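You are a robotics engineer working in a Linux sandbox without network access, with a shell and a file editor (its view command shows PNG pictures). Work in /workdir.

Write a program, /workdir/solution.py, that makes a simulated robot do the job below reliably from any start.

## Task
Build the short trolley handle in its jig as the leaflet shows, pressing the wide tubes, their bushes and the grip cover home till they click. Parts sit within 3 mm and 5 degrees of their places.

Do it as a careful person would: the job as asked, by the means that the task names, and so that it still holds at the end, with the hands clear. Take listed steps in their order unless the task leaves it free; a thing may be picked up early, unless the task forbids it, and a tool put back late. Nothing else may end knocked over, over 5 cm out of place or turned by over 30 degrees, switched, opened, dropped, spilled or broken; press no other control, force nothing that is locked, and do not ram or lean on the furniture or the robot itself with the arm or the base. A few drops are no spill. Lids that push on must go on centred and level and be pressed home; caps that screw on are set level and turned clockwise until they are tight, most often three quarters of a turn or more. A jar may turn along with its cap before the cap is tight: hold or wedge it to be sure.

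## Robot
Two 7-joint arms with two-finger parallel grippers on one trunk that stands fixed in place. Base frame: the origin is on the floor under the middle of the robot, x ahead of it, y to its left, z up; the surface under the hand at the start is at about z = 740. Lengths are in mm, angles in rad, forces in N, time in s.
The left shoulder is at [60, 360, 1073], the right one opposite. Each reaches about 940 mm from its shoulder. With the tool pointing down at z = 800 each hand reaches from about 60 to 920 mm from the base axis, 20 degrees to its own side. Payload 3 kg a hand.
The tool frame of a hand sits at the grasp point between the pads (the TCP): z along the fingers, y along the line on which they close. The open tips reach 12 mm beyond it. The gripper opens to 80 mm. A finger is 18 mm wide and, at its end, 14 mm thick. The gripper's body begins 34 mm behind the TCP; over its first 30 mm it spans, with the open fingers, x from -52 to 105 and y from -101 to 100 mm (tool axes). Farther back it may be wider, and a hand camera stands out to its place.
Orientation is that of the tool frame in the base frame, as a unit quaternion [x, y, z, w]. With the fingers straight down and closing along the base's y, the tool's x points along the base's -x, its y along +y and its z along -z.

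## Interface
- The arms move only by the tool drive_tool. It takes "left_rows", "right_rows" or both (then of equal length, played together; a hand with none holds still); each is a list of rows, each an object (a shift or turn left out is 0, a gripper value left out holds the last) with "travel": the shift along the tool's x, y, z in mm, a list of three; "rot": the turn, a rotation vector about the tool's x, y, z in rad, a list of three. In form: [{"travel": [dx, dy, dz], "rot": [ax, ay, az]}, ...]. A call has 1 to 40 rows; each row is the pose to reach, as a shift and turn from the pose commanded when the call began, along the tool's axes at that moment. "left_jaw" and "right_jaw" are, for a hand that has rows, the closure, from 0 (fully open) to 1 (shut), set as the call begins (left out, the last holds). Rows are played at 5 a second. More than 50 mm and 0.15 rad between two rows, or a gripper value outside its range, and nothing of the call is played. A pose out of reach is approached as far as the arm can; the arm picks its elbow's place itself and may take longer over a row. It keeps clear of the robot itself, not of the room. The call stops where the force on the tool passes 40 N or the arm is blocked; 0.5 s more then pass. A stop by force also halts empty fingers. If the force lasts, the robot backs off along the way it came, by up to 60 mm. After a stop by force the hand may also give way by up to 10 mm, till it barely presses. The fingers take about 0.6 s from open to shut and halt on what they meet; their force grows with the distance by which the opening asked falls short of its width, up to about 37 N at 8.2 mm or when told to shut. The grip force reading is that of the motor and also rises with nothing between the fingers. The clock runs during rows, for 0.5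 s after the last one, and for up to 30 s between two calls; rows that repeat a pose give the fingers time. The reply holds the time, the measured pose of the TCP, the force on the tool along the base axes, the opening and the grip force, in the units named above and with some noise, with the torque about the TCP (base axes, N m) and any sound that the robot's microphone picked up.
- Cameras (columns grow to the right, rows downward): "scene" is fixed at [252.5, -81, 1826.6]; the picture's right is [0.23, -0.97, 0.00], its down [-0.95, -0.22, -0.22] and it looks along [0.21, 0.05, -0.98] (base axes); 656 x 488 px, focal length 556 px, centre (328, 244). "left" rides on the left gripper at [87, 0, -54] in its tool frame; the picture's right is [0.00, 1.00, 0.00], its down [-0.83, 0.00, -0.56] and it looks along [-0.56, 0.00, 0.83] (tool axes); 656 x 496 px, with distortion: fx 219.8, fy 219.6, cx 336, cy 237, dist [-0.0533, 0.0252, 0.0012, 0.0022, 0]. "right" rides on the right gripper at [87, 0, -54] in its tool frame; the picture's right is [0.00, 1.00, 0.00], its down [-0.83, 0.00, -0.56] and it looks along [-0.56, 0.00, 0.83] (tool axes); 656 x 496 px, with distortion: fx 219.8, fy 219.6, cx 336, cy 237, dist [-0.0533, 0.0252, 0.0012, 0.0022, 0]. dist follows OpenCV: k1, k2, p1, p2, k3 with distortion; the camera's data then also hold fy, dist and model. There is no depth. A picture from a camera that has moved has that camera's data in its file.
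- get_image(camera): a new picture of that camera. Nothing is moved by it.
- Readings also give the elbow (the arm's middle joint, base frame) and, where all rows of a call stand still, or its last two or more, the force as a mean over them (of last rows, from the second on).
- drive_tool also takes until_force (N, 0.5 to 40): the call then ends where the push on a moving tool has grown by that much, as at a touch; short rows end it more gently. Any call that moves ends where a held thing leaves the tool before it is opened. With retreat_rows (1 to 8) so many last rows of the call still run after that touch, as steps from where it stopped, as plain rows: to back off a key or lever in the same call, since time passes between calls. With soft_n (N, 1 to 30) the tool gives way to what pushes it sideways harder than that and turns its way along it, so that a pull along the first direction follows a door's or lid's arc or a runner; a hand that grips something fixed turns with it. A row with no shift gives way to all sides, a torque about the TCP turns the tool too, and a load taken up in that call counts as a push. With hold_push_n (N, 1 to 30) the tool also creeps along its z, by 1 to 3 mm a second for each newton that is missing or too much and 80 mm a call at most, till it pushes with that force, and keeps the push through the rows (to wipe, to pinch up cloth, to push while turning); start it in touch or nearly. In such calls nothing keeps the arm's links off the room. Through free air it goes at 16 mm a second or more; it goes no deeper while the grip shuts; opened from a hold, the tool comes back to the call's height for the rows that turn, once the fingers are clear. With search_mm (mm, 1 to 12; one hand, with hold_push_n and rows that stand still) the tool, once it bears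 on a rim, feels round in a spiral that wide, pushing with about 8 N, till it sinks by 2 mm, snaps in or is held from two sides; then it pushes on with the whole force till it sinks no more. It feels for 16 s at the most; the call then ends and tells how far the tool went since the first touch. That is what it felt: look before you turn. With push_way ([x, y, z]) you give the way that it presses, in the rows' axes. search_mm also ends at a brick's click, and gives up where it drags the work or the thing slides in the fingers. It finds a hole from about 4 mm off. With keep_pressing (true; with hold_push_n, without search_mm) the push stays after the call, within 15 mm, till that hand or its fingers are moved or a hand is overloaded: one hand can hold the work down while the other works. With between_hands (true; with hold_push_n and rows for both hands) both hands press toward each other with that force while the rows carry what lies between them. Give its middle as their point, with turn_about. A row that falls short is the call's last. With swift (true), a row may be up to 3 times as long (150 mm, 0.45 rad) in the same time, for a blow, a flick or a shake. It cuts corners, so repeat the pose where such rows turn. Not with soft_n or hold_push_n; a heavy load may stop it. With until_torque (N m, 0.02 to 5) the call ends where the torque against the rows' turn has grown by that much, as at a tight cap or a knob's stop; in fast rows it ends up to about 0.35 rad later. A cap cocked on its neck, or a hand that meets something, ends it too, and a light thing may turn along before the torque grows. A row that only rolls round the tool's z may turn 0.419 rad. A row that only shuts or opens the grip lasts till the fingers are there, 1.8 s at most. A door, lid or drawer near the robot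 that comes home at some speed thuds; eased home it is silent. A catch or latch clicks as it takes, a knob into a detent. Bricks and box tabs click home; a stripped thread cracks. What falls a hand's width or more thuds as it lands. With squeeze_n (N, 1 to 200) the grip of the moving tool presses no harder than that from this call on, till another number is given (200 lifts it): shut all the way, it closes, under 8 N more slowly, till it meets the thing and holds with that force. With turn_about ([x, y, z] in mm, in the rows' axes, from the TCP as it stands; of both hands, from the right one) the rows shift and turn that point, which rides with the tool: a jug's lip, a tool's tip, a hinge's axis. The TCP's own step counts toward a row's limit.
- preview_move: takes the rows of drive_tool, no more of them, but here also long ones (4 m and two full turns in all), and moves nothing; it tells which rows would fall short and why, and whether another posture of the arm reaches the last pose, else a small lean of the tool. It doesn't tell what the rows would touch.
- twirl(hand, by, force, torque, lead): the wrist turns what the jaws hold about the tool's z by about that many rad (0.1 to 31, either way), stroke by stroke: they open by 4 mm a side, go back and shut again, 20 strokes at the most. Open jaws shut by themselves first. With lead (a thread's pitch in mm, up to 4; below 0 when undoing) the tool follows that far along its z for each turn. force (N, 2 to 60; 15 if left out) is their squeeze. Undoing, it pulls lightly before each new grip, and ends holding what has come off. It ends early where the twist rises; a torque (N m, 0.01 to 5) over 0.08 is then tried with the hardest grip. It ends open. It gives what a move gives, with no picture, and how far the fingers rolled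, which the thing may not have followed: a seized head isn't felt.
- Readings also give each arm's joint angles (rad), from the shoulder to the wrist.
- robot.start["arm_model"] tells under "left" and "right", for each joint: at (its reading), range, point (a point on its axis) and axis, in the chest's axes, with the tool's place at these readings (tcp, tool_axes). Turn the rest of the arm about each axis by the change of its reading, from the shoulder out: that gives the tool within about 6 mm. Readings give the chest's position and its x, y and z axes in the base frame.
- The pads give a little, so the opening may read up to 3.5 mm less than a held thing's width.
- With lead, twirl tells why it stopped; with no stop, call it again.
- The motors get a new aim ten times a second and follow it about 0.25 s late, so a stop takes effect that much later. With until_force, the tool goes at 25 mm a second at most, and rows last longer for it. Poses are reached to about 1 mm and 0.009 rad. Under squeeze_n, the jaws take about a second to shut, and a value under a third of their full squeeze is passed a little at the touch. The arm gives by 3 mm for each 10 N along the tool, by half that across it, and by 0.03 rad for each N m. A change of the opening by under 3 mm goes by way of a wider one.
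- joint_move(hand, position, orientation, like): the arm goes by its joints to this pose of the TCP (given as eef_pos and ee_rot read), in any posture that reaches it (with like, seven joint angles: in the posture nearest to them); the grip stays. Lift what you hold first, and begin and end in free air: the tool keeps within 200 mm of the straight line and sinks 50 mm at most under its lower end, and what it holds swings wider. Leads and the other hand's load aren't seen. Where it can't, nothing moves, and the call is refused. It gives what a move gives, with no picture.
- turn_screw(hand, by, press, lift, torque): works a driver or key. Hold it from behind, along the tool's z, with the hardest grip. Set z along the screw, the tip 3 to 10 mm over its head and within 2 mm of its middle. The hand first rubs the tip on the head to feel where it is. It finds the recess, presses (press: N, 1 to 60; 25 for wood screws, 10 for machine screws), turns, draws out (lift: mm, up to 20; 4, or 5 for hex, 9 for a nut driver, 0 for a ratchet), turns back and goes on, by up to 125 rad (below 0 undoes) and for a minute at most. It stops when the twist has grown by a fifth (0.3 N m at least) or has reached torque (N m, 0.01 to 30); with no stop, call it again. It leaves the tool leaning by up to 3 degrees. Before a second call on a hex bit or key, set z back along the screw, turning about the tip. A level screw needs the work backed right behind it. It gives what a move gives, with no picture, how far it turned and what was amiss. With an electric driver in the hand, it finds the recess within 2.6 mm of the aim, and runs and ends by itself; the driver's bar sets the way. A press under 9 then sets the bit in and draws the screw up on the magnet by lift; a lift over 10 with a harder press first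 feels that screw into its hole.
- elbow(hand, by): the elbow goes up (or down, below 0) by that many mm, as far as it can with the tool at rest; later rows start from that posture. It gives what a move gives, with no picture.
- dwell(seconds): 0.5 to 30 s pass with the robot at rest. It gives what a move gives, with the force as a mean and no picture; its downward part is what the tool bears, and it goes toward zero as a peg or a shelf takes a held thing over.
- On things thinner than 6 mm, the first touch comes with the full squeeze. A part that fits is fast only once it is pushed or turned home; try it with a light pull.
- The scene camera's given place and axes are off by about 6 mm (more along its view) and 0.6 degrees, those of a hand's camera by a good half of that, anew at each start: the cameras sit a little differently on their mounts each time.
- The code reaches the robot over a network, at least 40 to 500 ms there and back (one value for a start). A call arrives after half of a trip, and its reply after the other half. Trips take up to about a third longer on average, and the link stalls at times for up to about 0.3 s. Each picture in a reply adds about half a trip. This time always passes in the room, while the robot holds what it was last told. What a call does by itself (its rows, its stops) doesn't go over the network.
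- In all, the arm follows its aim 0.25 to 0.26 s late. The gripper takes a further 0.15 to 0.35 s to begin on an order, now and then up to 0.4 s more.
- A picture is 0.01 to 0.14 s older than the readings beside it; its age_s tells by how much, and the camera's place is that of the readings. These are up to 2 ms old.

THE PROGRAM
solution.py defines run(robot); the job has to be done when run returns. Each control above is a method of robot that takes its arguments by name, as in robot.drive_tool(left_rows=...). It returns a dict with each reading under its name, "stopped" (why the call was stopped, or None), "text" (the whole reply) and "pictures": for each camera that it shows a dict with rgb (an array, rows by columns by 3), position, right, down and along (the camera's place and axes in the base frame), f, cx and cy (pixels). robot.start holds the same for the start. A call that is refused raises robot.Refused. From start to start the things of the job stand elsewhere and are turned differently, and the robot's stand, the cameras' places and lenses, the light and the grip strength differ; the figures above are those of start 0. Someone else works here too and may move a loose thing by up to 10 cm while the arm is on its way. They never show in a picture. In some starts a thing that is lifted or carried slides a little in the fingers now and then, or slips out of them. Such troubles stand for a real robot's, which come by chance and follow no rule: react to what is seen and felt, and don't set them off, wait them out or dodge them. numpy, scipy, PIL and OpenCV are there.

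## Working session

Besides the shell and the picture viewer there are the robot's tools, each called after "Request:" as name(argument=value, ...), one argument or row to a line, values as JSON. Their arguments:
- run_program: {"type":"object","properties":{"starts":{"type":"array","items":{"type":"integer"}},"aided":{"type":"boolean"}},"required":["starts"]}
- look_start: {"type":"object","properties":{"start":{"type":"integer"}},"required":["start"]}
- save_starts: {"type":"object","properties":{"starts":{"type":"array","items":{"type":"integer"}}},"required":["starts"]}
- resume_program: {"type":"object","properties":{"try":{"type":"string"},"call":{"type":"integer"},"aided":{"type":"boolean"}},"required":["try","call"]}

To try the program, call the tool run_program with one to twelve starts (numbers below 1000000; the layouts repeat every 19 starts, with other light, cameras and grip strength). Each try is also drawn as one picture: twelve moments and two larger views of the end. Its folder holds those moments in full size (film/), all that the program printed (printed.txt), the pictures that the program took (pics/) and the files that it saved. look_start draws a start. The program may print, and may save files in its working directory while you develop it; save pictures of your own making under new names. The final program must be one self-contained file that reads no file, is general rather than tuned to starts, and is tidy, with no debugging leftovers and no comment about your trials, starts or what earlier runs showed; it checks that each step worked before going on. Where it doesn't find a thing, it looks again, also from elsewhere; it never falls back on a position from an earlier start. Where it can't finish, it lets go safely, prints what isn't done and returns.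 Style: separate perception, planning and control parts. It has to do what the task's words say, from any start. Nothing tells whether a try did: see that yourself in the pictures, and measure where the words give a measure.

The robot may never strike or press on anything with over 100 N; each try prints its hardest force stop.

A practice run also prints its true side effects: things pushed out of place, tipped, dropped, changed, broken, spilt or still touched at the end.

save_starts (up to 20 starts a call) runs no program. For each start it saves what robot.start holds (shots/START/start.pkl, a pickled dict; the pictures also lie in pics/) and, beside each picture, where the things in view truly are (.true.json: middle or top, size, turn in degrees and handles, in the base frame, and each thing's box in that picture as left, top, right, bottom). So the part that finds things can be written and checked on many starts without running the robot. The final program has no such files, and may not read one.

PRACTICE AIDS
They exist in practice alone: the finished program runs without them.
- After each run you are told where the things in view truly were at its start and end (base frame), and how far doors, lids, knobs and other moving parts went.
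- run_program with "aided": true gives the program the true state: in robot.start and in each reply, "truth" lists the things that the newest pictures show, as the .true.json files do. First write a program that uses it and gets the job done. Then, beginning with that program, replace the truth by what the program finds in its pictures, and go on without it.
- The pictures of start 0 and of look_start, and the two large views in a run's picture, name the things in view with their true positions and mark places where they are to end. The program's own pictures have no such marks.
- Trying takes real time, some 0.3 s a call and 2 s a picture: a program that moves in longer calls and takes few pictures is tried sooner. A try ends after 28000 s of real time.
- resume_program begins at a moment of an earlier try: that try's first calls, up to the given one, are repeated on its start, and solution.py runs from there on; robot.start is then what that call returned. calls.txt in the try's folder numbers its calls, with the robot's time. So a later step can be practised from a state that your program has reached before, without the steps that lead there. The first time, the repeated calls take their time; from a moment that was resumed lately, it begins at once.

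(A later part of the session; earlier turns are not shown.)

```bash
cd /workdir; cat src/30_view.py
```

```text
# ======================================================================
# Perception: pictures, and how well a shape fits them
# ======================================================================

# Ranges of lightness, redness and blueness, as logarithms of the ratio to the table's.
COLOURS = {
    "table": [(-0.70, 0.22), (-0.035, 0.032), (-0.028, 0.028)],
    "green": [(-1.20, -0.15), (-0.30, -0.04), (-0.13, -0.01)],
    "metal": [(-1.30, 0.40), (-0.10, 0.17), (0.00, 0.10)],
    "black": [(-3.00, -0.60), (-0.09, 0.28), (-0.04, 0.19)],
    "gloss": [(-3.00, 0.20), (0.07, 0.28), (0.05, 0.20)],
    "grey": [(-0.75, 0.14), (0.08, 0.19), (0.05, 0.12)],
    "white": [(-0.55, 0.70), (0.10, 0.23), (-0.012, 0.058)],
    "beige": [(-0.60, 0.60), (0.12, 0.26), (-0.14, -0.018)],
    "steel": [(-0.42, 0.60), (0.08, 0.26), (-0.09, 0.11)],
    "coil": [(-1.10, 0.35), (0.06, 0.19), (0.008, 0.095)],
    "brass": [(-0.90, 0.50), (0.12, 0.55), (-1.00, -0.13)],
    "red": [(-1.30, 0.10), (0.52, 1.60), (-0.09, 0.09)]}
EVEN_COLOURS = "green", "black", "gloss", "grey", "beige"       # against which another part shows
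TABLE_IN_ANY_LIGHT = [(-1.30, 0.30), (-0.035, 0.07), (-0.028, 0.045)]
COLOUR_BLUR = np.array([0.15, 0.025, 0.02], np.float32)


def alike(colour):
    """The colours that can be taken for this one."""
    own = np.array(COLOURS[colour])
    return [name for name, other in COLOURS.items() if colour == "coil"
            or np.all(np.minimum(own, other)[:, 1] + COLOUR_BLUR / 2 > np.maximum(own, other)[:, 0])]


def camera_pose(picture):
    axes = np.transpose([picture["right"], picture["down"], picture["along"]])
    return pose(Rotation.from_matrix(axes).as_matrix(), picture["position"])


def tones(rgb):
    """Lightness, redness and blueness of each pixel against the table, the commonest greenish colour."""
    red, green, blue = cv2.split(np.log(cv2.GaussianBlur(rgb.astype(np.float32), (0, 0), 0.6) + 12))
    tone = np.dstack([(red + green + blue) / 3, red - green, blue - green])
    some = tone[::4, ::4].reshape(-1, 3)
    some = some[(some[:, 1] + some[:, 2] < -0.12) & (some[:, 0] > 4.3)]
    if len(some):
        votes = cKDTree(some * [0.15, 1, 1]).query_ball_point(some[::40] * [0.15, 1, 1], 0.015, return_length=True)
        mode = some[::40][votes.argmax()]
        tone -= np.median(some[length((some - mode) * [0.15, 1, 1]) < 0.035], 0)
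    tone[..., 1] -= 0.07 * np.clip(tone[..., 0], -0.5, 0.3)
    return cv2.split(tone)


def colour_shares(rgb):
    """For each colour, a picture of how well the pixels have it, from 0 to 255."""
    def share(ranges, shadow=0):
        depths = [np.minimum(t + more - low, high - t) / blur
                  for t, more, (low, high), blur in zip(tone, (shadow, 0, 0), ranges, COLOUR_BLUR)]
        return np.clip(np.min(depths, 0) + 0.5, 0, 1)

    lightness, _, _ = tone = tones(rgb)
    around = cv2.medianBlur(np.clip(64 * (lightness + 3), 0, 255).astype(np.uint8), 21) / np.float32(64) - 3
    texture = cv2.GaussianBlur(np.abs(cv2.GaussianBlur(lightness, (0, 0), 0.5) - around), (0, 0), 1.2)
    bare = share(TABLE_IN_ANY_LIGHT) * (texture < 0.04)
    total, weight = (cv2.blur(cv2.blur(image, (49, 49)), (49, 49)) for image in (bare * lightness, bare))
    shadow = np.maximum(-total / (weight + 0.05), 0)
    shares = {colour: share(ranges, shadow * (colour != "table")) for colour, ranges in COLOURS.items()}
    shares["gloss"] = np.maximum(shares["gloss"], shares["black"])
    shares["coil"] *= np.clip((texture - 0.04) / 0.03, 0, 1)
    return {colour: (255 * image).astype(np.uint8) for colour, image in shares.items()}


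class View:
    """A picture of a hand's camera, freed of the lens's distortion, and the hand's state at that time."""

    def __init__(self, picture, hand):
        self.hand, self.tool, self.opening = hand, hand.tool, hand.opening
        self.focal = np.array([picture["f"], picture.get("fy", picture["f"])])
        self.middle = np.array([picture["cx"], picture["cy"]]) + PIXEL_ORIGIN
        self.lens = np.vstack([np.c_[np.diag(self.focal), self.middle], Z])
        self.size = picture["rgb"].shape[1], LAST_FREE_ROW
        maps = cv2.initUndistortRectifyMap(self.lens, np.array(picture.get("dist", np.zeros(5)), float),
                                           None, self.lens, self.size, cv2.CV_32FC1)
        self.rgb = cv2.remap(np.asarray(picture["rgb"], np.uint8), *maps, cv2.INTER_CUBIC,
                             borderMode=cv2.BORDER_REPLICATE)
        whole = cv2.remap(np.ones(picture["rgb"].shape[:2], np.uint8), *maps, cv2.INTER_NEAREST)
        self.field = ndimage.binary_erosion(whole, iterations=5)
        self.shares = colour_shares(self.rgb)

    @property
    def camera(self):
        return self.tool @ self.hand.mount

    def evidence(self, *colours):
        """For each pixel: 1 if it has one of the colours, -1 if it shows the table, else 0."""
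        table = self.shares["table"] / np.float32(255)
        return np.max([self.shares[c] for c in colours], 0) / np.float32(255) * (1 - table) - table

    def pixels(self, points):
        """Pixels of points given in the camera's frame; far outside for those behind it."""
        return np.clip(points[:, :2] / np.maximum(points[:, 2:], 1e-3), -30, 30) * self.focal + self.middle

    def rays(self, pixels):
        return np.c_[(pixels - self.middle) / self.focal, np.ones(len(pixels))]

    def inside(self, pixels):
        return self.field[tuple(np.clip(pixels, 0, np.array(self.size) - 1).astype(int).T[::-1])]

    def screens(self, things):
        """The fingers and the things, as (shape, pose in the camera's frame)."""
        into = inverse(self.camera)
        return [(fingers(round(self.opening)), into @ self.tool), *((t.shape, into @ t.pose) for t in things)]

    def cover(self, bodies, colours=COLOURS):
        """The pixels in and next to the outlines of the bodies' blocks of these colours."""
        mask = np.zeros(self.size[::-1], np.uint8)
        for shape, T in bodies:
            for block in (block for block in shape.blocks if (block.colour or shape.colour) in colours):
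                points = carry(T, block.corners)
                if points[:, 2].min() < 20:
                    points = carry(T, block.skin(20))
                    points = points[points[:, 2] > 10]
                if len(points):
                    cv2.fillConvexPoly(mask, cv2.convexHull(np.rint(self.pixels(points)).astype(np.int32)), 1)
        return cv2.dilate(mask, np.ones((5, 5), np.uint8)) > 0

    @lru_cache(8)
    def unexplained(self, colour, *known):
        """For each pixel: 0 if the known things would account for its having this colour, else 1."""
        bodies, uneven = self.screens(known), set(alike(colour)) - set(EVEN_COLOURS)
        shares = [self.cover(bodies, [even]) * self.shares[even] for even in EVEN_COLOURS]
        return (1 - np.max(shares, 0) / np.float32(255)) * ~self.cover(bodies, uneven)


def sample(image, pixels):
    grid = pixels.astype(np.float32).reshape(-1, pixels.shape[-2], 2) if pixels.size else np.zeros((1, 1, 2), "f")
    values = cv2.remap(image, grid, None, cv2.INTER_LINEAR, borderMode=cv2.BORDER_REPLICATE)
    return np.resize(values, pixels.shape[:-1] + image.shape[2:]).astype(np.float32)


def unhidden(points, bodies):
    """Which points (camera frame) none of the bodies (shape, pose in the camera's frame) hides."""
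    free = np.ones(len(points), bool)
    for shape, T in bodies:
        centre = carry(T, shape.centre)
        along = np.clip(points @ centre / np.sum(points ** 2, 1), 0, 1)
        near = np.flatnonzero(free & (length(points * along[:, None] - centre) < shape.radius + 1))
        if len(near):
            depth, _ = shape.cast(inverse(T)[:3, 3], points[near] @ T[:3, :3], -0.2)
            free[near] = depth > 1
    return free


class Edges:
    """The edges of a shape that a view shows, and where its picture has them."""

    def __init__(self, view, shape, T, screens):
        self.view, self.shape = view, shape
        eye = inverse(T)[:3, 3]
        points, steps, curves = shape.edges(eye)
        keep = np.flatnonzero(view.inside(view.pixels(carry(T, points))))
        keep = keep[unhidden(carry(T, points[keep]), [(shape, T), *screens])]
        self.points, curves = points[keep], curves[keep]
        self.pixels = pixels = view.pixels(carry(T, self.points))
        along = view.pixels(carry(T, self.points + steps[keep])) - pixels
        spacing = length(along) + 1e-9
        self.along = along / spacing[:, None]
        self.across = self.along[:, ::-1] * [1, -1]
        self.share = np.minimum(spacing / 3, 1)
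        before, beyond = (np.isfinite(shape.cast(eye, view.rays(pixels + side * self.across) @ T[:3, :3])[0])
                          for side in (-0.8, 0.8))
        self.outward = before * 1.0 - beyond
        self.room = np.full(len(keep), 20.0)
        if len(keep):
            a, b = cKDTree(pixels).query_pairs(5, output_type="ndarray").T
            twins = (curves[a] != curves[b]) & (np.abs(np.sum(self.along[a] * self.along[b], 1)) > 0.9)
            a, b = a[twins], b[twins]
            gap = np.abs(np.sum((pixels[a] - pixels[b]) * self.across[a], 1))
            np.minimum.at(self.room, np.r_[a, b], np.r_[gap, gap])

    @cached_property
    def evidence(self):
        return self.view.evidence(*self.shape.colours)

    def seek(self, T, reach):
        """Looks across each edge, `reach` pixels to either side, for the step in colour.

        From afar, and for a coil, only the outline counts, where the shape's own colour ends.
        """
        outline = reach > FINE_REACH or self.shape.colour == "coil"
        pixels = self.view.pixels(carry(T, self.points))
        offsets = np.arange(-np.ceil(reach) - 1.5, np.ceil(reach) + 1.6, 0.5)
        line = pixels[:, None] + offsets[:, None] * self.across[:, None]
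        image = self.evidence if outline else self.view.rgb
        profile = sum(sample(image, line + s * self.along[:, None]) for s in (-1.2, 0, 1.2)) / 3
        profile = ndimage.gaussian_filter1d(profile, 2.0 if outline else 1.3, axis=1, order=1, mode="nearest")
        slope = np.maximum(-50 * profile * self.outward[:, None], 0) if outline else 2 * length(profile) / 3 ** 0.5
        slope, offsets = slope[:, 2:-2], offsets[2:-2]
        peak = (slope[:, 1:-1] >= slope[:, :-2]) & (slope[:, 1:-1] > slope[:, 2:])
        merit = peak * np.sqrt(slope[:, 1:-1]) * np.exp(-(offsets[1:-1] / reach) ** 2)
        k, rows = merit.argmax(1) + 1, np.arange(len(pixels))
        before, top, after = slope[rows, k - 1], slope[rows, k], slope[rows, k + 1]
        offset = offsets[k] + np.clip(0.25 * (after - before) / (2 * top - before - after + 1e-9), -0.3, 0.3)
        self.found = pixels + offset[:, None] * self.across
        self.strength = np.clip((top - 1.5) / 8, 0, 1) * (merit.max(1) > 0)
        self.weight = self.share * self.strength * (0.5 if outline else np.clip((self.room / 4) ** 2, 0.1, 1))

    def misses(self, T):
        return np.sum((self.view.pixels(carry(T, self.points)) - self.found) * self.across, 1)

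    def hits(self, T, reach):
        """For each point, from 0 to 1: how nearly a plain edge runs through it."""
        self.seek(T, reach)
        return np.minimum(3 * self.strength, 1) * np.exp(-(2 * self.misses(T) / reach) ** 2)


def fit_edges(sights, spread, reaches=(9, 5, 2.5, 1.5)):
    """Fits parameters so that the shapes' edges lie on those of the pictures.

    A sight is (view, shape, place, screens), where place(x) is the shape's pose in the camera's
    frame. `spread` tells how far each parameter may be from 0.
    """
    scale = np.diag(np.array(spread, float))[:, np.flatnonzero(spread)]
    x, unit = np.zeros(scale.shape[1]), np.eye(scale.shape[1])
    for reach in reaches:
        seen = [(Edges(view, shape, place(scale @ x), screens), place) for view, shape, place, screens in sights]
        seen = [(edges, place) for edges, place in seen if len(edges.points)]
        for _ in range(2 if seen else 0):
            for edges, place in seen:
                edges.seek(place(scale @ x), reach)
            miss, *nudged = (np.concatenate([edges.misses(place(scale @ (x + d))) for edges, place in seen])
                             for d in (0, *unit * 1e-4))
            slopes = (np.array(nudged) - miss).T / 1e-4
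            weight, step = np.concatenate([edges.weight for edges, _ in seen]), np.zeros(len(x))
            for _ in range(4):
                w = weight / (1 + ((miss + slopes @ step) / (0.4 * reach)) ** 2) ** 2
                step = -np.linalg.solve(slopes.T @ (slopes * w[:, None]) + unit, slopes.T @ (w * miss) + x)
            x = x + step
    return scale @ x


@dataclass(eq=False)
class Thing:
    """A shape at a pose in the base frame."""

    shape: Shape
    pose: np.ndarray
    level: bool = True      # it rests on the table in one of its shape's rests
    merit: float = 0.0      # how well the pictures showed it there, up to 1
    credit: int = 0         # how many looks may fail to show it before it counts as gone

    @property
    def centre(self):
        return carry(self.pose, self.shape.centre)

    @property
    def uprightness(self):
        return max((self.pose @ S)[2, 2] for S in self.shape.symmetries)

    @property
    def upright(self):
        return self.uprightness > 0.99

    @property
    def mirrors_table(self):
        return self.shape.colour == "steel" and abs(self.pose[2, 2]) > 0.9

    def skin(self, step):
        return carry(self.pose, self.shape.skin(step))

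    def overlaps(self, other):
        points = carry(inverse(other.pose) @ self.pose, np.vstack(list(self.shape.matter.values())))
        return np.mean(other.shape.holds(points) >= 0) > 0.15 or length(self.centre - other.centre) < min(
            *self.shape.size, *other.shape.size) * 0.8


def matter_seen(thing, view, screens, image=None):
    """The evidence for the thing's colour, or else the image, at those points of it that the view shows."""
    found = []
    for colour, points in thing.shape.matter.items():
        points = carry(inverse(view.camera) @ thing.pose, points)
        points = points[view.inside(view.pixels(points))]
        points = points[unhidden(points, screens)]
        if len(points):
            found += list(sample(view.evidence(colour) if image is None else image, view.pixels(points)))
    return np.array(found)


def likeness(thing, views, others):
    """How well the views show the thing: its colour within its outline and not beyond, and its edges."""
    colour, spill, lines = np.zeros((3, 2))
    for view in views:
        T, screens = inverse(view.camera) @ thing.pose, view.screens(others)
        found = matter_seen(thing, view, screens)
        colour += found.sum(), len(found)
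        edges = Edges(view, thing.shape, T, screens)
        if len(edges.points):
            lines += edges.share @ edges.hits(T, 2), edges.share.sum()
            beyond = edges.pixels + 3 * edges.across * edges.outward[:, None]
            clear = unhidden(2000 * view.rays(beyond), [(thing.shape, T), *screens])
            share = edges.share * np.abs(edges.outward) * clear
            spill += share @ np.maximum(sample(view.evidence(thing.shape.colour), beyond), 0), share.sum()
    colour, spill, lines = (total / (count + 5) for total, count in (colour, spill, lines))
    DEBUG['like'] = np.array([colour, spill, lines])  # DEV
    return (max(colour - spill, lines - 0.35 if thing.mirrors_table else -2) + lines) / 2


def definition(thing, view, nudge):
    """How well the view shows those edges of the thing that the nudge would shift."""
    T, nudged = (inverse(view.camera) @ place for place in (thing.pose, nudge @ thing.pose))
    edges = Edges(view, thing.shape, T, view.screens([]))
    if not len(edges.points):
        return 0.0
    hits = (edges.hits(T, 2) + edges.hits(T, FINE_REACH + 2)) / 2
    shares = edges.share * np.minimum((edges.misses(nudged) - edges.misses(T)) ** 2, 1)
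    return shares @ hits / (shares.sum() + 1)


def refit(thing, views, others, spread=None, frame=np.eye(4), **options):
    """The thing as the views place it. `spread` is its freedom along and about the axes of `frame`."""
    if spread is None:
        spread = [6, 6, 0, 0, 0, 0.2] if thing.level else [6, 6, 6, 0.2, 0.2, 0.2]
    pivot = pose(frame[:3, :3], thing.centre)
    rest = inverse(pivot) @ thing.pose
    x = fit_edges([(view, thing.shape, lambda x, into=inverse(view.camera) @ pivot: into @ twist(x) @ rest,
                    view.screens(others)) for view in views], spread, **options)
    fitted = Thing(thing.shape, pivot @ twist(x) @ rest, thing.level)
    fitted.merit = likeness(fitted, views, others)
    fitted.note = DEBUG['like']  # DEV
    return fitted


def best_views(thing, views, others, count):
    """The views that show most of the thing, and largest."""
    worth = [len(matter_seen(thing, view, view.screens(others))) / length(view.camera[:3, 3] - thing.centre) ** 2
             for view in views]
    return [views[k] for k in np.argsort(worth)[::-1][:count] if worth[k] > 0]
```

```bash
cd /workdir; cat src/35_find.py
```

```text
# ======================================================================
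# Perception: finding things
# ======================================================================

def plausibility(thing):
    """Its merit, with a little more for lying level and the right way up."""
    return thing.merit + 0.04 * thing.level + 0.04 * thing.upright


def oddness(thing, others):
    """How much speaks against a pose: cutting into other things, or resting on nothing."""
    skin = thing.shape.skin(3)
    skin = carry(thing.pose, skin[thing.shape.holds(skin, 0.5) >= 0])
    cuts, gaps = [np.mean(skin[:, 2] < TABLE - 2)], [skin[:, 2].min() - TABLE]
    for other in others:
        if length(other.centre - thing.centre) < other.shape.radius + thing.shape.radius:
            cuts.append(np.mean(other.shape.holds(carry(inverse(other.pose), skin), -1) >= 0) + thing.overlaps(other))
            if not thing.level:
                gaps.append(cKDTree(other.skin(4)).query(skin[::3], distance_upper_bound=30)[0].min())
    return min(8 * max(cuts), 0.25 + max(cuts)) + np.clip((min(gaps) - 3) / 40, 0, 0.4)


def disguise(thing, views, others):
    """How far the thing falls short of being plain to see twice over, against things of other colours."""
    seen = [plain for view in views
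            for plain in matter_seen(thing, view, view.screens(others), view.unexplained(thing.shape.colour, *others))]
    return 1 - np.sum(seen) / max(len(seen), 2 * sum(map(len, thing.shape.matter.values())))


def tried(guess, views, others, reaches):
    """The guess fitted to the views, its merit lessened by what speaks against it."""
    fit = refit(guess, views, others, reaches=reaches)
    if fit.shape in PARTS:
        fit.merit -= oddness(fit, others) + 0.4 * disguise(fit, views, others) ** 2
    return fit


def variants(thing, any_pose):
    """The thing, and the thing turned in each way in which it would fill about the same space."""
    shape, found = thing.shape, [thing]
    lengthwise = np.eye(3)[shape.size.argmax()]
    heading = [np.arctan2(*(T[:3, :3] @ lengthwise)[1::-1]) for T in (thing.pose, *shape.rests)]
    options = [Thing(shape, shift(*thing.centre[:2], TABLE) @ turn(Z * (heading[0] - own + yaw)) @ rest)
               for rest, own in zip(shape.rests, heading[1:]) for yaw in np.arange(0, 360, 30) * DEG]
    if any_pose:
        turns = [*map(pose, Rotation.create_group("O").as_matrix()),
                 *(turn(axis * angle) for axis in (X, Y, Z) for angle in np.arange(30, 360, 30) * DEG)]
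        options += [Thing(shape, thing.pose @ about(shape.centre, T), False) for T in turns]
    for new in options:
        stray = np.abs(carry(inverse(thing.pose) @ new.pose, shape.corners) - shape.centre) - shape.size / 2
        if stray.max() < 14 and all(old.level != new.level or shape.turn_between(old.pose, new.pose) > 15 * DEG
                                    for old in found):
            found.append(new)
    return found


def polish(thing, views, others, any_pose):
    """The best fit among the thing's variants."""
    rough = sorted((tried(guess, views[:3], others, (4, 2.5)) for guess in variants(thing, any_pose)), key=plausibility)
    fine = [tried(guess, views, others, (2.5, 2, 1.5)) for guess in rough[-4:]]
    log('    polish', *sorted(fine, key=plausibility)[::-1][:3])  # DEV
    return max(fine, key=plausibility)


class Finder:
    """Searches a patch of the table, seen in several views, for things that aren't known yet."""

    CELL = 3.0

    def __init__(self, views, middle, reach):
        self.views, self.low = views, np.array([*np.subtract(middle[:2], reach), TABLE + self.CELL / 2])
        self.count = tuple(int(2 * half / self.CELL) + 1 for half in reach)
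        self.places = (self.low[:2] + self.CELL * lattice(*map(np.arange, self.count))).reshape(*self.count, 2)
        self.allowed = np.ones(self.count, bool)
        self.random = np.random.default_rng(0)
        self.weights = []
        for view in views:
            rays = view.rays(lattice(*map(np.arange, view.size[::-1]))[:, ::-1]) @ view.camera[:3, :3].T
            nearness = np.maximum(-rays[:, 2] / length(rays), 0) * 350 / (view.camera[2, 3] - TABLE)
            weight = np.minimum(nearness, 1.3).reshape(view.size[::-1]) ** 2 * ~view.cover(view.screens([]))
            self.weights.append(weight.astype(np.float32))

    def confine(self, world):
        """Leaves out the places beyond the arms' reach, and whatever is seen beyond the table's edge."""
        self.allowed = (world.inland(self.places) > 0) & (length(np.abs(self.places) - SHOULDER) < 960)
        for view, weight in zip(self.views, self.weights):
            rays = view.rays(np.argwhere(weight)[:, ::-1]) @ view.camera[:3, :3].T
            ends = view.camera[:3, 3] + rays * (TABLE - view.camera[2, 3]) / rays[:, 2:]
            weight[weight > 0] *= (world.inland(ends) > 0) | view.cover(view.screens(world.built))[weight > 0]
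        return self

    def volume(self, images, height):
        """The mean of the views' images for each cell up to that height, indexed by x, y, z."""
        sums = np.zeros((int(height / self.CELL) + 1, *self.count, 2), np.float32)
        for view, weight, image in zip(self.views, self.weights, images):
            pair = np.dstack([weight * image, weight])
            into = view.lens @ (inverse(view.camera) @ shift(*self.low))[:3] * [*[self.CELL] * 3, 1]
            for k, layer in enumerate(sums):
                layer += cv2.warpPerspective(pair, np.c_[into[:, 1], into[:, 0], into[:, 3] + k * into[:, 2]],
                                             self.count[::-1], flags=cv2.INTER_NEAREST | cv2.WARP_INVERSE_MAP)
        return np.moveaxis(sums[..., 0] / (sums[..., 1] + 0.4), 0, 2)

    def evidence(self, colour, known, height):
        """The volume of a colour's evidence, less what the known things account for, and negative within them."""
        volume = self.volume([np.minimum(view.evidence(colour), view.unexplained(colour, *known))
                              for view in self.views], height)
        for thing in known:
            cells = np.rint((carry(thing.pose, thing.shape.core) - self.low) / self.CELL).astype(int)
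            volume[tuple(cells[np.all((cells >= 0) & (cells < volume.shape), 1)].T)] = -0.5
        return volume

    def values(self, volume, points):
        cells = np.rint((points - self.low) / self.CELL).astype(int)
        return volume[tuple(np.moveaxis(np.clip(cells, 0, np.array(volume.shape) - 1), -1, 0))]

    def scores(self, shape, volumes, poses):
        """How well the shape fills the evidence at each pose."""
        filled, lowest = [], []
        for colour, volume in volumes.items():
            points = carry(poses, shape.matter[colour])
            filled.append(self.values(volume, points))
            lowest.append(points[..., 2].min(1))
        halo = carry(poses, shape.halo)
        spill = np.maximum(self.values(volumes[shape.colour], halo), 0) * (halo[..., 2] > TABLE)
        sunk = np.maximum(TABLE - 1 - np.min(lowest, 0), 0)
        return np.hstack(filled).mean(1) - 0.6 * spill.mean(1) - 0.05 * sunk

    def seeds(self, volume, count, rejected):
        """Centres of the most promising cells, some way apart and away from the rejected guesses."""
        smooth = ndimage.uniform_filter(volume, 2, mode="nearest")
        untried = np.all([self.allowed, *(length(self.places - guess.centre[:2]) > 55 for guess in rejected)], 0)
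        cells = np.argwhere((smooth > 0.15) & untried[..., None])
        cells = cells[np.argsort(-smooth[tuple(cells.T)])]
        first = np.unique(cells[:, :2] // 4, axis=0, return_index=True)[1]
        return self.low + self.CELL * cells[np.sort(first)[:count]]

    def climb(self, shape, volumes, poses, freedom, keep):
        """Improves the best poses by random steps. Gives the best ones that lie apart, with their scores."""
        scores = np.concatenate([self.scores(shape, volumes, some)
                                 for some in np.array_split(poses, len(poses) // 2000 + 1)])
        for count, size in ((120, 8), (120, 6), (80, 4), (60, 3), (50, 2), (40, 1.5), (40, 1)):
            poses = poses[np.argsort(-scores)]
            squares = np.unique(carry(poses, [shape.centre])[:, 0, :2] // 60, axis=0, return_inverse=True)[1].ravel()
            rivals = np.cumsum(squares[:, None] == np.arange(squares.max() + 1), 0)[np.arange(len(poses)), squares]
            poses = poses[rivals <= count // 6][:count]
            steps = self.random.normal(size=(len(poses), 16, 6)) * freedom * size
            steps[:, 0] = 0
            steps, tried = steps.reshape(-1, 6), np.repeat(poses, 16, 0)
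            centres = carry(tried, [shape.centre])[:, 0] + steps[:, :3]
            tried[:, :3, :3] = Rotation.from_rotvec(steps[:, 3:] / shape.radius).as_matrix() @ tried[:, :3, :3]
            tried[:, :3, 3] = centres - tried[:, :3, :3] @ shape.centre
            scores = self.scores(shape, volumes, tried).reshape(-1, 16)
            poses, scores = tried[scores.argmax(1) + 16 * np.arange(len(poses))], scores.max(1)
        chosen, centres = [], carry(poses, [shape.centre])[:, 0]
        for k in np.argsort(-scores):
            if all(length(centres[k] - centres[j]) > 0.4 * shape.radius + 6 for j in chosen):
                chosen.append(k)
        return [(scores[k], poses[k]) for k in chosen[:keep]]

    def guesses(self, shape, known, level, rejected=()):
        """Likely poses of the shape, as things: at rest on the table, or else in any pose."""
        height = max(carry(T, np.vstack([shape.halo, *shape.matter.values()]))[:, 2].max() for T in shape.rests)
        if not level:
            height = max(t.skin(50)[:, 2].max() for t in known if t.shape is not LEAFLET_ROOM) - TABLE + 60
        volumes = {colour: self.evidence(colour, known, height) for colour in shape.matter if colour != "metal"}
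        seeds = self.seeds(volumes[shape.colour], 500 if level else 60, rejected)
        if not len(seeds):
            return []
        if level:
            yaws = np.linspace(0, 2 * np.pi, 2 * int(min(shape.radius, 100) / 8) + 5, endpoint=False)
            families = [np.array([shift(z=TABLE) @ turn(Z * yaw) @ T for yaw in yaws]) for T in shape.rests]
        else:
            families = [np.array([pose(R, -R @ shape.centre) for R in Rotation.random(120, self.random).as_matrix()])
                        for _ in range(3)]
        freedom, found = np.array([1, 1, 0, 0, 0, 1]) if level else np.full(6, 0.8), []
        for family in families:
            poses = np.tile(family, (len(seeds), 1, 1))
            poses[:, :3, 3] += np.repeat(seeds * (freedom[:3] > 0), len(family), 0)
            found += self.climb(shape, volumes, poses, freedom, 3)
        found.sort(key=lambda guess: -guess[0])
        return [Thing(shape, T, level, score) for score, T in found[:6] if score > 0.4 * found[0][0] > 0.02]

    def find(self, shape, known, any_pose=False, rejected=(), hints=()):
        """The likeliest thing of this shape, fitted to the pictures; one without merit if there is none."""
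        best = max([Thing(shape, np.eye(4)),
                    *(tried(hint, best_views(hint, self.views, known, 4), known, (4, 2.5, 1.5)) for hint in hints
                      if all(length(hint.centre - other.centre) > 15 for other in rejected))], key=plausibility)
        for level in (True, False)[:1 + any_pose]:
            seen = list(rejected)
            for enough in (SURE, LIKELY, DOUBTFUL):
                if best.merit > enough:
                    break
                found = self.guesses(shape, known, level, seen)
                if level and shape is NARROW_TUBE:
                    found += [Thing(shape, ends.pose) for ends in self.guesses(TUBE_ENDS, known, level, seen)]
                found = [tried(guess, best_views(guess, self.views, known, 4), known, (5, 2.5)) for guess in found]
                seen += found
                for guess in sorted(found, key=plausibility, reverse=True)[:3]:
                    if guess.merit > best.merit + (0.03 if length(guess.centre - best.centre) < 12 else -0.15):
                        if shape in PARTS:
                            guess = polish(guess, best_views(guess, self.views, known, 5), known, not level)
                        if all(length(guess.centre - other.centre) > 15 for other in rejected):
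                            best = max(best, guess, key=plausibility)
        log('    ?', best)  # DEV
        return best

    def table_outline(self):
        """The corners of the largest stretch of bare table in the patch."""
        bare = self.volume([view.shares["table"] / np.float32(255) for view in self.views], 0)[..., 0] > 0.25
        labels, _ = ndimage.label(ndimage.binary_opening(bare, iterations=4))
        largest = labels == np.bincount(labels.ravel())[1:].argmax() + 1
        return cv2.convexHull(self.places[largest].astype(np.float32))[:, 0]

    def clutter(self, known):
        """The top points of whatever stands on the table besides the known things."""
        images = [np.minimum(1 - view.shares["table"] / np.float32(127.5), ~view.cover(view.screens(known)))
                  for view in self.views]
        layers = np.cumprod(self.volume(images, 130) > 0.55, 2).sum(2)
        layers = ndimage.grey_opening(layers, 3)
        return np.c_[self.places[layers > 1], TABLE + self.CELL * layers[layers > 1]]


def calibrate(hands, views, marks, things, reaches):
    """Fits the places of the cameras on the hands, and those of the marks on the table, to the views."""
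    def mount(hand, x):
        return hand.mount @ twist(x[6 * hands.index(hand):])

    def placed(mark, x):
        dx, dy, yaw = x[6 * len(hands):].reshape(-1, 3)[marks.index(mark)]
        return about(mark.centre, twist([dx, dy, 0, 0, 0, yaw])) @ mark.pose

    sights = [(view, mark.shape, lambda x, v=view, mark=mark: inverse(v.tool @ mount(v.hand, x)) @ placed(mark, x),
               view.screens([thing for thing in things if thing is not mark]))
              for view in views for mark in marks if length(view.camera[:3, 3] - mark.centre) < 450]
    x = fit_edges(sights, [4, 4, 8, 0.008, 0.008, 0.008] * len(hands) + [8, 8, 0.05] * len(marks), reaches)
    for mark in marks:
        mark.pose = placed(mark, x)
    for hand in hands:
        hand.mount = mount(hand, x)


class World:
    """What is known of the table and the things on it."""

    def __init__(self):
        self.jig, self.fixtures = None, []
        self.loose, self.built = [], []
        self.frame = None                   # of the handle, which has some play in the jig
        self.clutter = np.zeros((0, 3))
        self.sides = np.array([[0.0, 0.0, -1e4]])
        self.clues = []                     # places from which parts have gone
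        self.hints = []                     # poses in which a part that has gone may well turn up
        self.doubts = []                    # guesses that did not look right from near by

    def things(self, *but):
        return [thing for thing in (*self.fixtures, *self.built, *self.loose) if thing not in but]

    def parts(self, shape):
        return [part for part in self.loose if part.shape is shape]

    def inland(self, places):
        """How far the places lie from the table's edge."""
        return -(places[..., :2] @ self.sides[:, :2].T + self.sides[:, 2]).max(-1)

    def missing(self, shape):
        return sum(step.shape is shape for step in STEPS) - sum(thing.shape is shape for thing in self.things())

    def lacks(self, step):
        """Whether the step is still to do while a part of its kind is missing."""
        return step in STEPS[len(self.built):] and self.missing(step.shape) > 0

    @property
    def incomplete(self):
        return any(map(self.missing, PARTS))

    @property
    def floor(self):
        """The height up to which there may be things that aren't known."""
        return TABLE + (260 if self.frame is None else 110 if self.incomplete else 0)

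    def seated(self, step):
        return Thing(step.shape, self.frame @ step.seat, False)

    def in_seat(self, part, step, height):
        """Whether the part stands in the step's seat, at most so high over it."""
        seated = self.seated(step)
        offset = part.centre - seated.centre
        return (part.shape is step.shape and length(offset[:2]) < 2.5 and offset[2] < height
                and part.shape.turn_between(part.pose, seated.pose) < 5 * DEG)

    def candidates(self, step):
        """The loose parts to choose from for the step; one that lies over the seat has to go first."""
        seat = cKDTree(self.seated(step).skin(5)[:, :2])
        parts = self.parts(step.shape)
        return [part for part in parts if seat.query(part.skin(5)[:, :2])[0].min() < 6] or parts

    def supposing(self, done, loose):
        """The world as it would be with so many steps done and these loose parts."""
        other = copy.copy(self)
        other.built, other.loose = [*map(self.seated, STEPS[:done])], loose
        return other

    def find_jig(self, views):
        """Finds the jig. The ends of its rim and its plate look alike, so places to either side are tried too."""
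        found = Finder(views, *WORK_AREA).guesses(JIG, [], True)
        if found and found[0].merit > 0.2:
            guesses = (Thing(JIG, found[0].pose @ shift(x)) for x in (0, 24, -24))
            self.jig = max((refit(guess, views, [], [15, 15, 0, 0, 0, 0.1], reaches=(14, 10, 7)) for guess in guesses),
                           key=plausibility)
            self.fixtures = [self.jig]

    def finder(self, views, *patch):
        return Finder(views, *patch).confine(self)

    def take_stock(self, views):
        """Finds the table's edges, the leaflet, the stands, and the parts that are plain to see."""
        finder = Finder(views, *WORK_AREA)
        self.sides = ConvexHull(finder.table_outline()).equations
        for guess in finder.guesses(LEAFLET, self.things(), True)[:1]:
            if guess.merit > LIKELY:
                self.fixtures += [Thing(LEAFLET_ROOM, guess.pose, False),
                                  Thing(LEAFLET_FOOT, guess.pose @ inverse(LEAFLET.rests[0]), False)]
        for shape in (TUBE_STAND, SPRING_STAND):
            found = finder.find(shape, self.things())
            if found.merit > DOUBTFUL:
                self.fixtures.append(self.fill_stand(found, views) if shape is TUBE_STAND else found)
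        near = self.finder(views, *WORK_AREA)
        for shape in PARTS:
            while self.missing(shape) and (found := near.find(shape, self.things())).merit > LIKELY and found.upright:
                self.add(found)
        clutter = finder.clutter(self.things())
        self.clutter, self.frame = clutter[self.inland(clutter) > 5], self.jig.pose

    def fill_stand(self, stand, views):
        """Settles which way round the tube stand is, and adds the parts that stand in it."""
        views, ways = best_views(stand, views, self.things(), 6), []
        for half_turn in TUBE_STAND.symmetries:
            parts = [Thing(shape, stand.pose @ half_turn @ slot, False) for shape, slot in STAND_SLOTS]
            way = refit(Thing(TUBE_STAND, stand.pose @ half_turn), views, self.things() + parts)
            parts = [refit(part, views, [way, *(other for other in parts if other is not part)],
                           [3, 3, 0, 0.05, 0.05, 0.03], reaches=(5, 2.5, 1.5)) for part in parts]
            ways.append([way, *parts])
        stand, *parts = max(ways, key=lambda way: sum(thing.merit for thing in way))
        log('stand', stand, *parts)  # DEV
        self.loose += [part for part in parts if part.merit > DOUBTFUL]
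        return stand

    def review(self, guess, views):
        """Settles how a guessed part lies, and keeps it, or one close by, if the near views bear it out."""
        best = part = polish(guess, views, self.things(), any_pose=True)
        if part.merit < SURE:
            other = self.finder(views, guess.centre, (100, 100)).find(guess.shape, self.things(), True)
            best = other if other.merit > part.merit + 0.08 else part
        log('review', guess, '->', part, best)  # DEV
        if best.merit > LIKELY:
            self.add(best)
        else:
            self.doubts.append(part)

    def give_benefit(self, shape):
        """Takes the best of the doubtful guesses for a part that is nowhere else."""
        guesses = [thing for thing in self.doubts if thing.shape is shape and thing.merit > DOUBTFUL]
        if guesses:
            self.add(max(guesses, key=plausibility))

    def add(self, thing):
        """Notes a part that has been found; one that has slid home by itself counts as built."""
        log('found', thing)  # DEV
        thing.credit = sum(hint.shape is thing.shape and length(hint.centre - thing.centre) < 3 for hint in self.hints)
        step = STEPS[min(len(self.built), len(STEPS) - 1)]
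        home = self.frame is not None and self.in_seat(thing, step, 2.5)
        (self.built if home and not step.clicks else self.loose).append(self.seated(step) if home else thing)
        gaps, _ = cKDTree(thing.skin(5)[:, :2]).query(self.clutter[:, :2])
        self.clutter = self.clutter[gaps > 15]

    def lose(self, thing, place):
        log('lose', thing, place)  # DEV
        self.loose = [other for other in self.loose if other is not thing]
        self.clues.append(place)
        self.hints.append(thing)

    def miss(self, part):
        """Notes that a look did not show the part in its place."""
        part.credit -= 1
        if part.credit < 0 and part in self.loose:
            self.lose(part, part.centre)

    def suspect(self, finder, shape):
        """The likeliest guess for a missing part that has not been looked into yet."""
        doubts, hints = ([thing for thing in some if thing.shape is shape] for some in (self.doubts, self.hints))
        slots = [Thing(shape, stand.pose @ slot, False) for stand in self.fixtures if stand.shape is TUBE_STAND
                 for kind, slot in STAND_SLOTS if kind is shape]
        return finder.find(shape, self.things(), True, doubts, hints[-6:] + slots)

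    def recheck(self, views, place):
        """Fits anew the loose parts near a place where something has happened, and drops those that have gone."""
        for part in [part for part in self.loose if length((part.centre - place)[:2]) < 200]:
            showing = best_views(part, views, self.things(part), 3)
            fit = refit(part, showing, self.things(part), [6, 6, 0, 0, 0, 0.2], reaches=(5, 2.5, 1.5))
            if fit.merit > LIKELY and length(fit.centre - part.centre) > 1.5:
                part.pose = fit.pose
            elif len(showing) == 3 and fit.merit < min(DOUBTFUL, part.merit / 2):
                self.lose(part, part.centre)

    def update(self, part, views):
        """Fits a loose part to new views. False if the last of them doesn't show it near its place."""
        others, spread = self.things(part), None if part.level else [3, 3, 0.5, 0.05, 0.05, 0.05]
        best = max((refit(part, views, others, spread, reaches=reaches) for reaches in ((9, 5, 2.5, 1.5), (2.5, 1.5))),
                   key=plausibility)
        log('update', best, 'moved', best.centre - part.centre, 'last', likeness(best, views[-1:], others), DEBUG['like'], part.credit)  # DEV
        if min(best.merit, likeness(best, views[-1:], others)) > DOUBTFUL:
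            part.pose, part.merit = best.pose, best.merit
        else:
            self.miss(part)
        return part in self.loose

    def audit(self, view, held):
        """Drops the loose parts in whose place the view shows bare table."""
        for thing in self.loose:
            if length(view.camera[:3, 3] - thing.centre) < 25 * min(thing.shape.size) + 100:
                seen = matter_seen(thing, view, view.screens(self.things(thing) + held))
                if len(seen) > 60 and seen.mean() < -0.6 and not thing.mirrors_table:
                    self.miss(thing)

    def rise_of(self, part, views):
        """How high over its seat the views show the part; None if they don't show it there."""
        rises = 0, 3, 6, 9, 13, 17, 22, 28
        merits = [refit(Thing(part.shape, shift(z=rise) @ part.pose), views, self.things(part),
                        [1, 1, 0, 0.008, 0.008, 0.02], reaches=(3, 2, 1.5)).merit - 0.08 * bool(rise) for rise in rises]
        log('confirm', np.array(merits))  # DEV
        return rises[np.argmax(merits)] if max(merits) > 0.23 else None

    def measure_handle(self, views):
        """Fits the place of the parts in the jig, as one piece."""
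        seats = [inverse(self.frame) @ part.pose for part in self.built]
        sights = [(view, part.shape, lambda x, into=inverse(view.camera) @ self.frame, at=seat: into @ twist(x) @ at,
                   view.screens(self.things(part)))
                  for view in views for part, seat in zip(self.built, seats) if not part.shape.round]
        self.frame = self.frame @ twist(fit_edges(sights, [1, 1, 0, 0, 0, 0.01], (2.5, 1.5)))
        for part, seat in zip(self.built, seats):
            part.pose = self.frame @ seat
        log('frame', self.frame)  # DEV


def measure_grasp(hand, views):
    """The tool's pose in the frame of the held part, whose weight may have slid or turned it between the pads."""
    held, closing = hand.held()[0], hand.tool[:3, 1]
    down = closing[2] * closing - Z + 0.1 * hand.tool[:3, 2]
    down /= length(down)
    frame = pose(np.transpose([np.cross(closing, down), closing, down]))
    pads = carry(hand.tool, 3 * Z)

    def fitted(slide, angle):
        guess = Thing(held.shape, shift(*slide * down) @ about(pads, turn(closing * angle)) @ held.pose, False)
        free = angle != 0 or len(views) > 1
        fit = refit(guess, views, [], [0.5 * free, 0.3, 2, 0, 0.05 * free, 0], frame, reaches=(5, 3, 2, 1.5))
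        fit.merit += np.mean([definition(fit, view, shift(*2 * down)) for view in views])
        fit.merit -= bool(angle) * (0.1 if hand.balks else 0.25)
        _, across, lifted = (held.centre - fit.centre) @ frame[:3, :3]
        fit.pose = shift(*closing * across + down * max(lifted, 0) * (not free)) @ fit.pose
        return fit

    angles = np.unique(np.outer(BOTH if hand.balks else hand.overhang, (0, 5, 13, 25))) * DEG
    best = max((fitted(slide, angle) for slide in range(0, LONGEST_SLIDE + 1, 4) for angle in angles),
               key=lambda fit: fit.merit - 0.004 * length(fit.centre - held.centre))
    d = untwist(inverse(hand.tool) @ best.pose @ hand.grasp)  # DEV
    log('grasp', best.merit, 'SLID' * int(length(d[:3]) > 1.5 or abs(d[4]) > DEG), np.r_[d[[0, 2]], d[4] / DEG].round(1))  # DEV
    return inverse(best.pose) @ hand.tool
```

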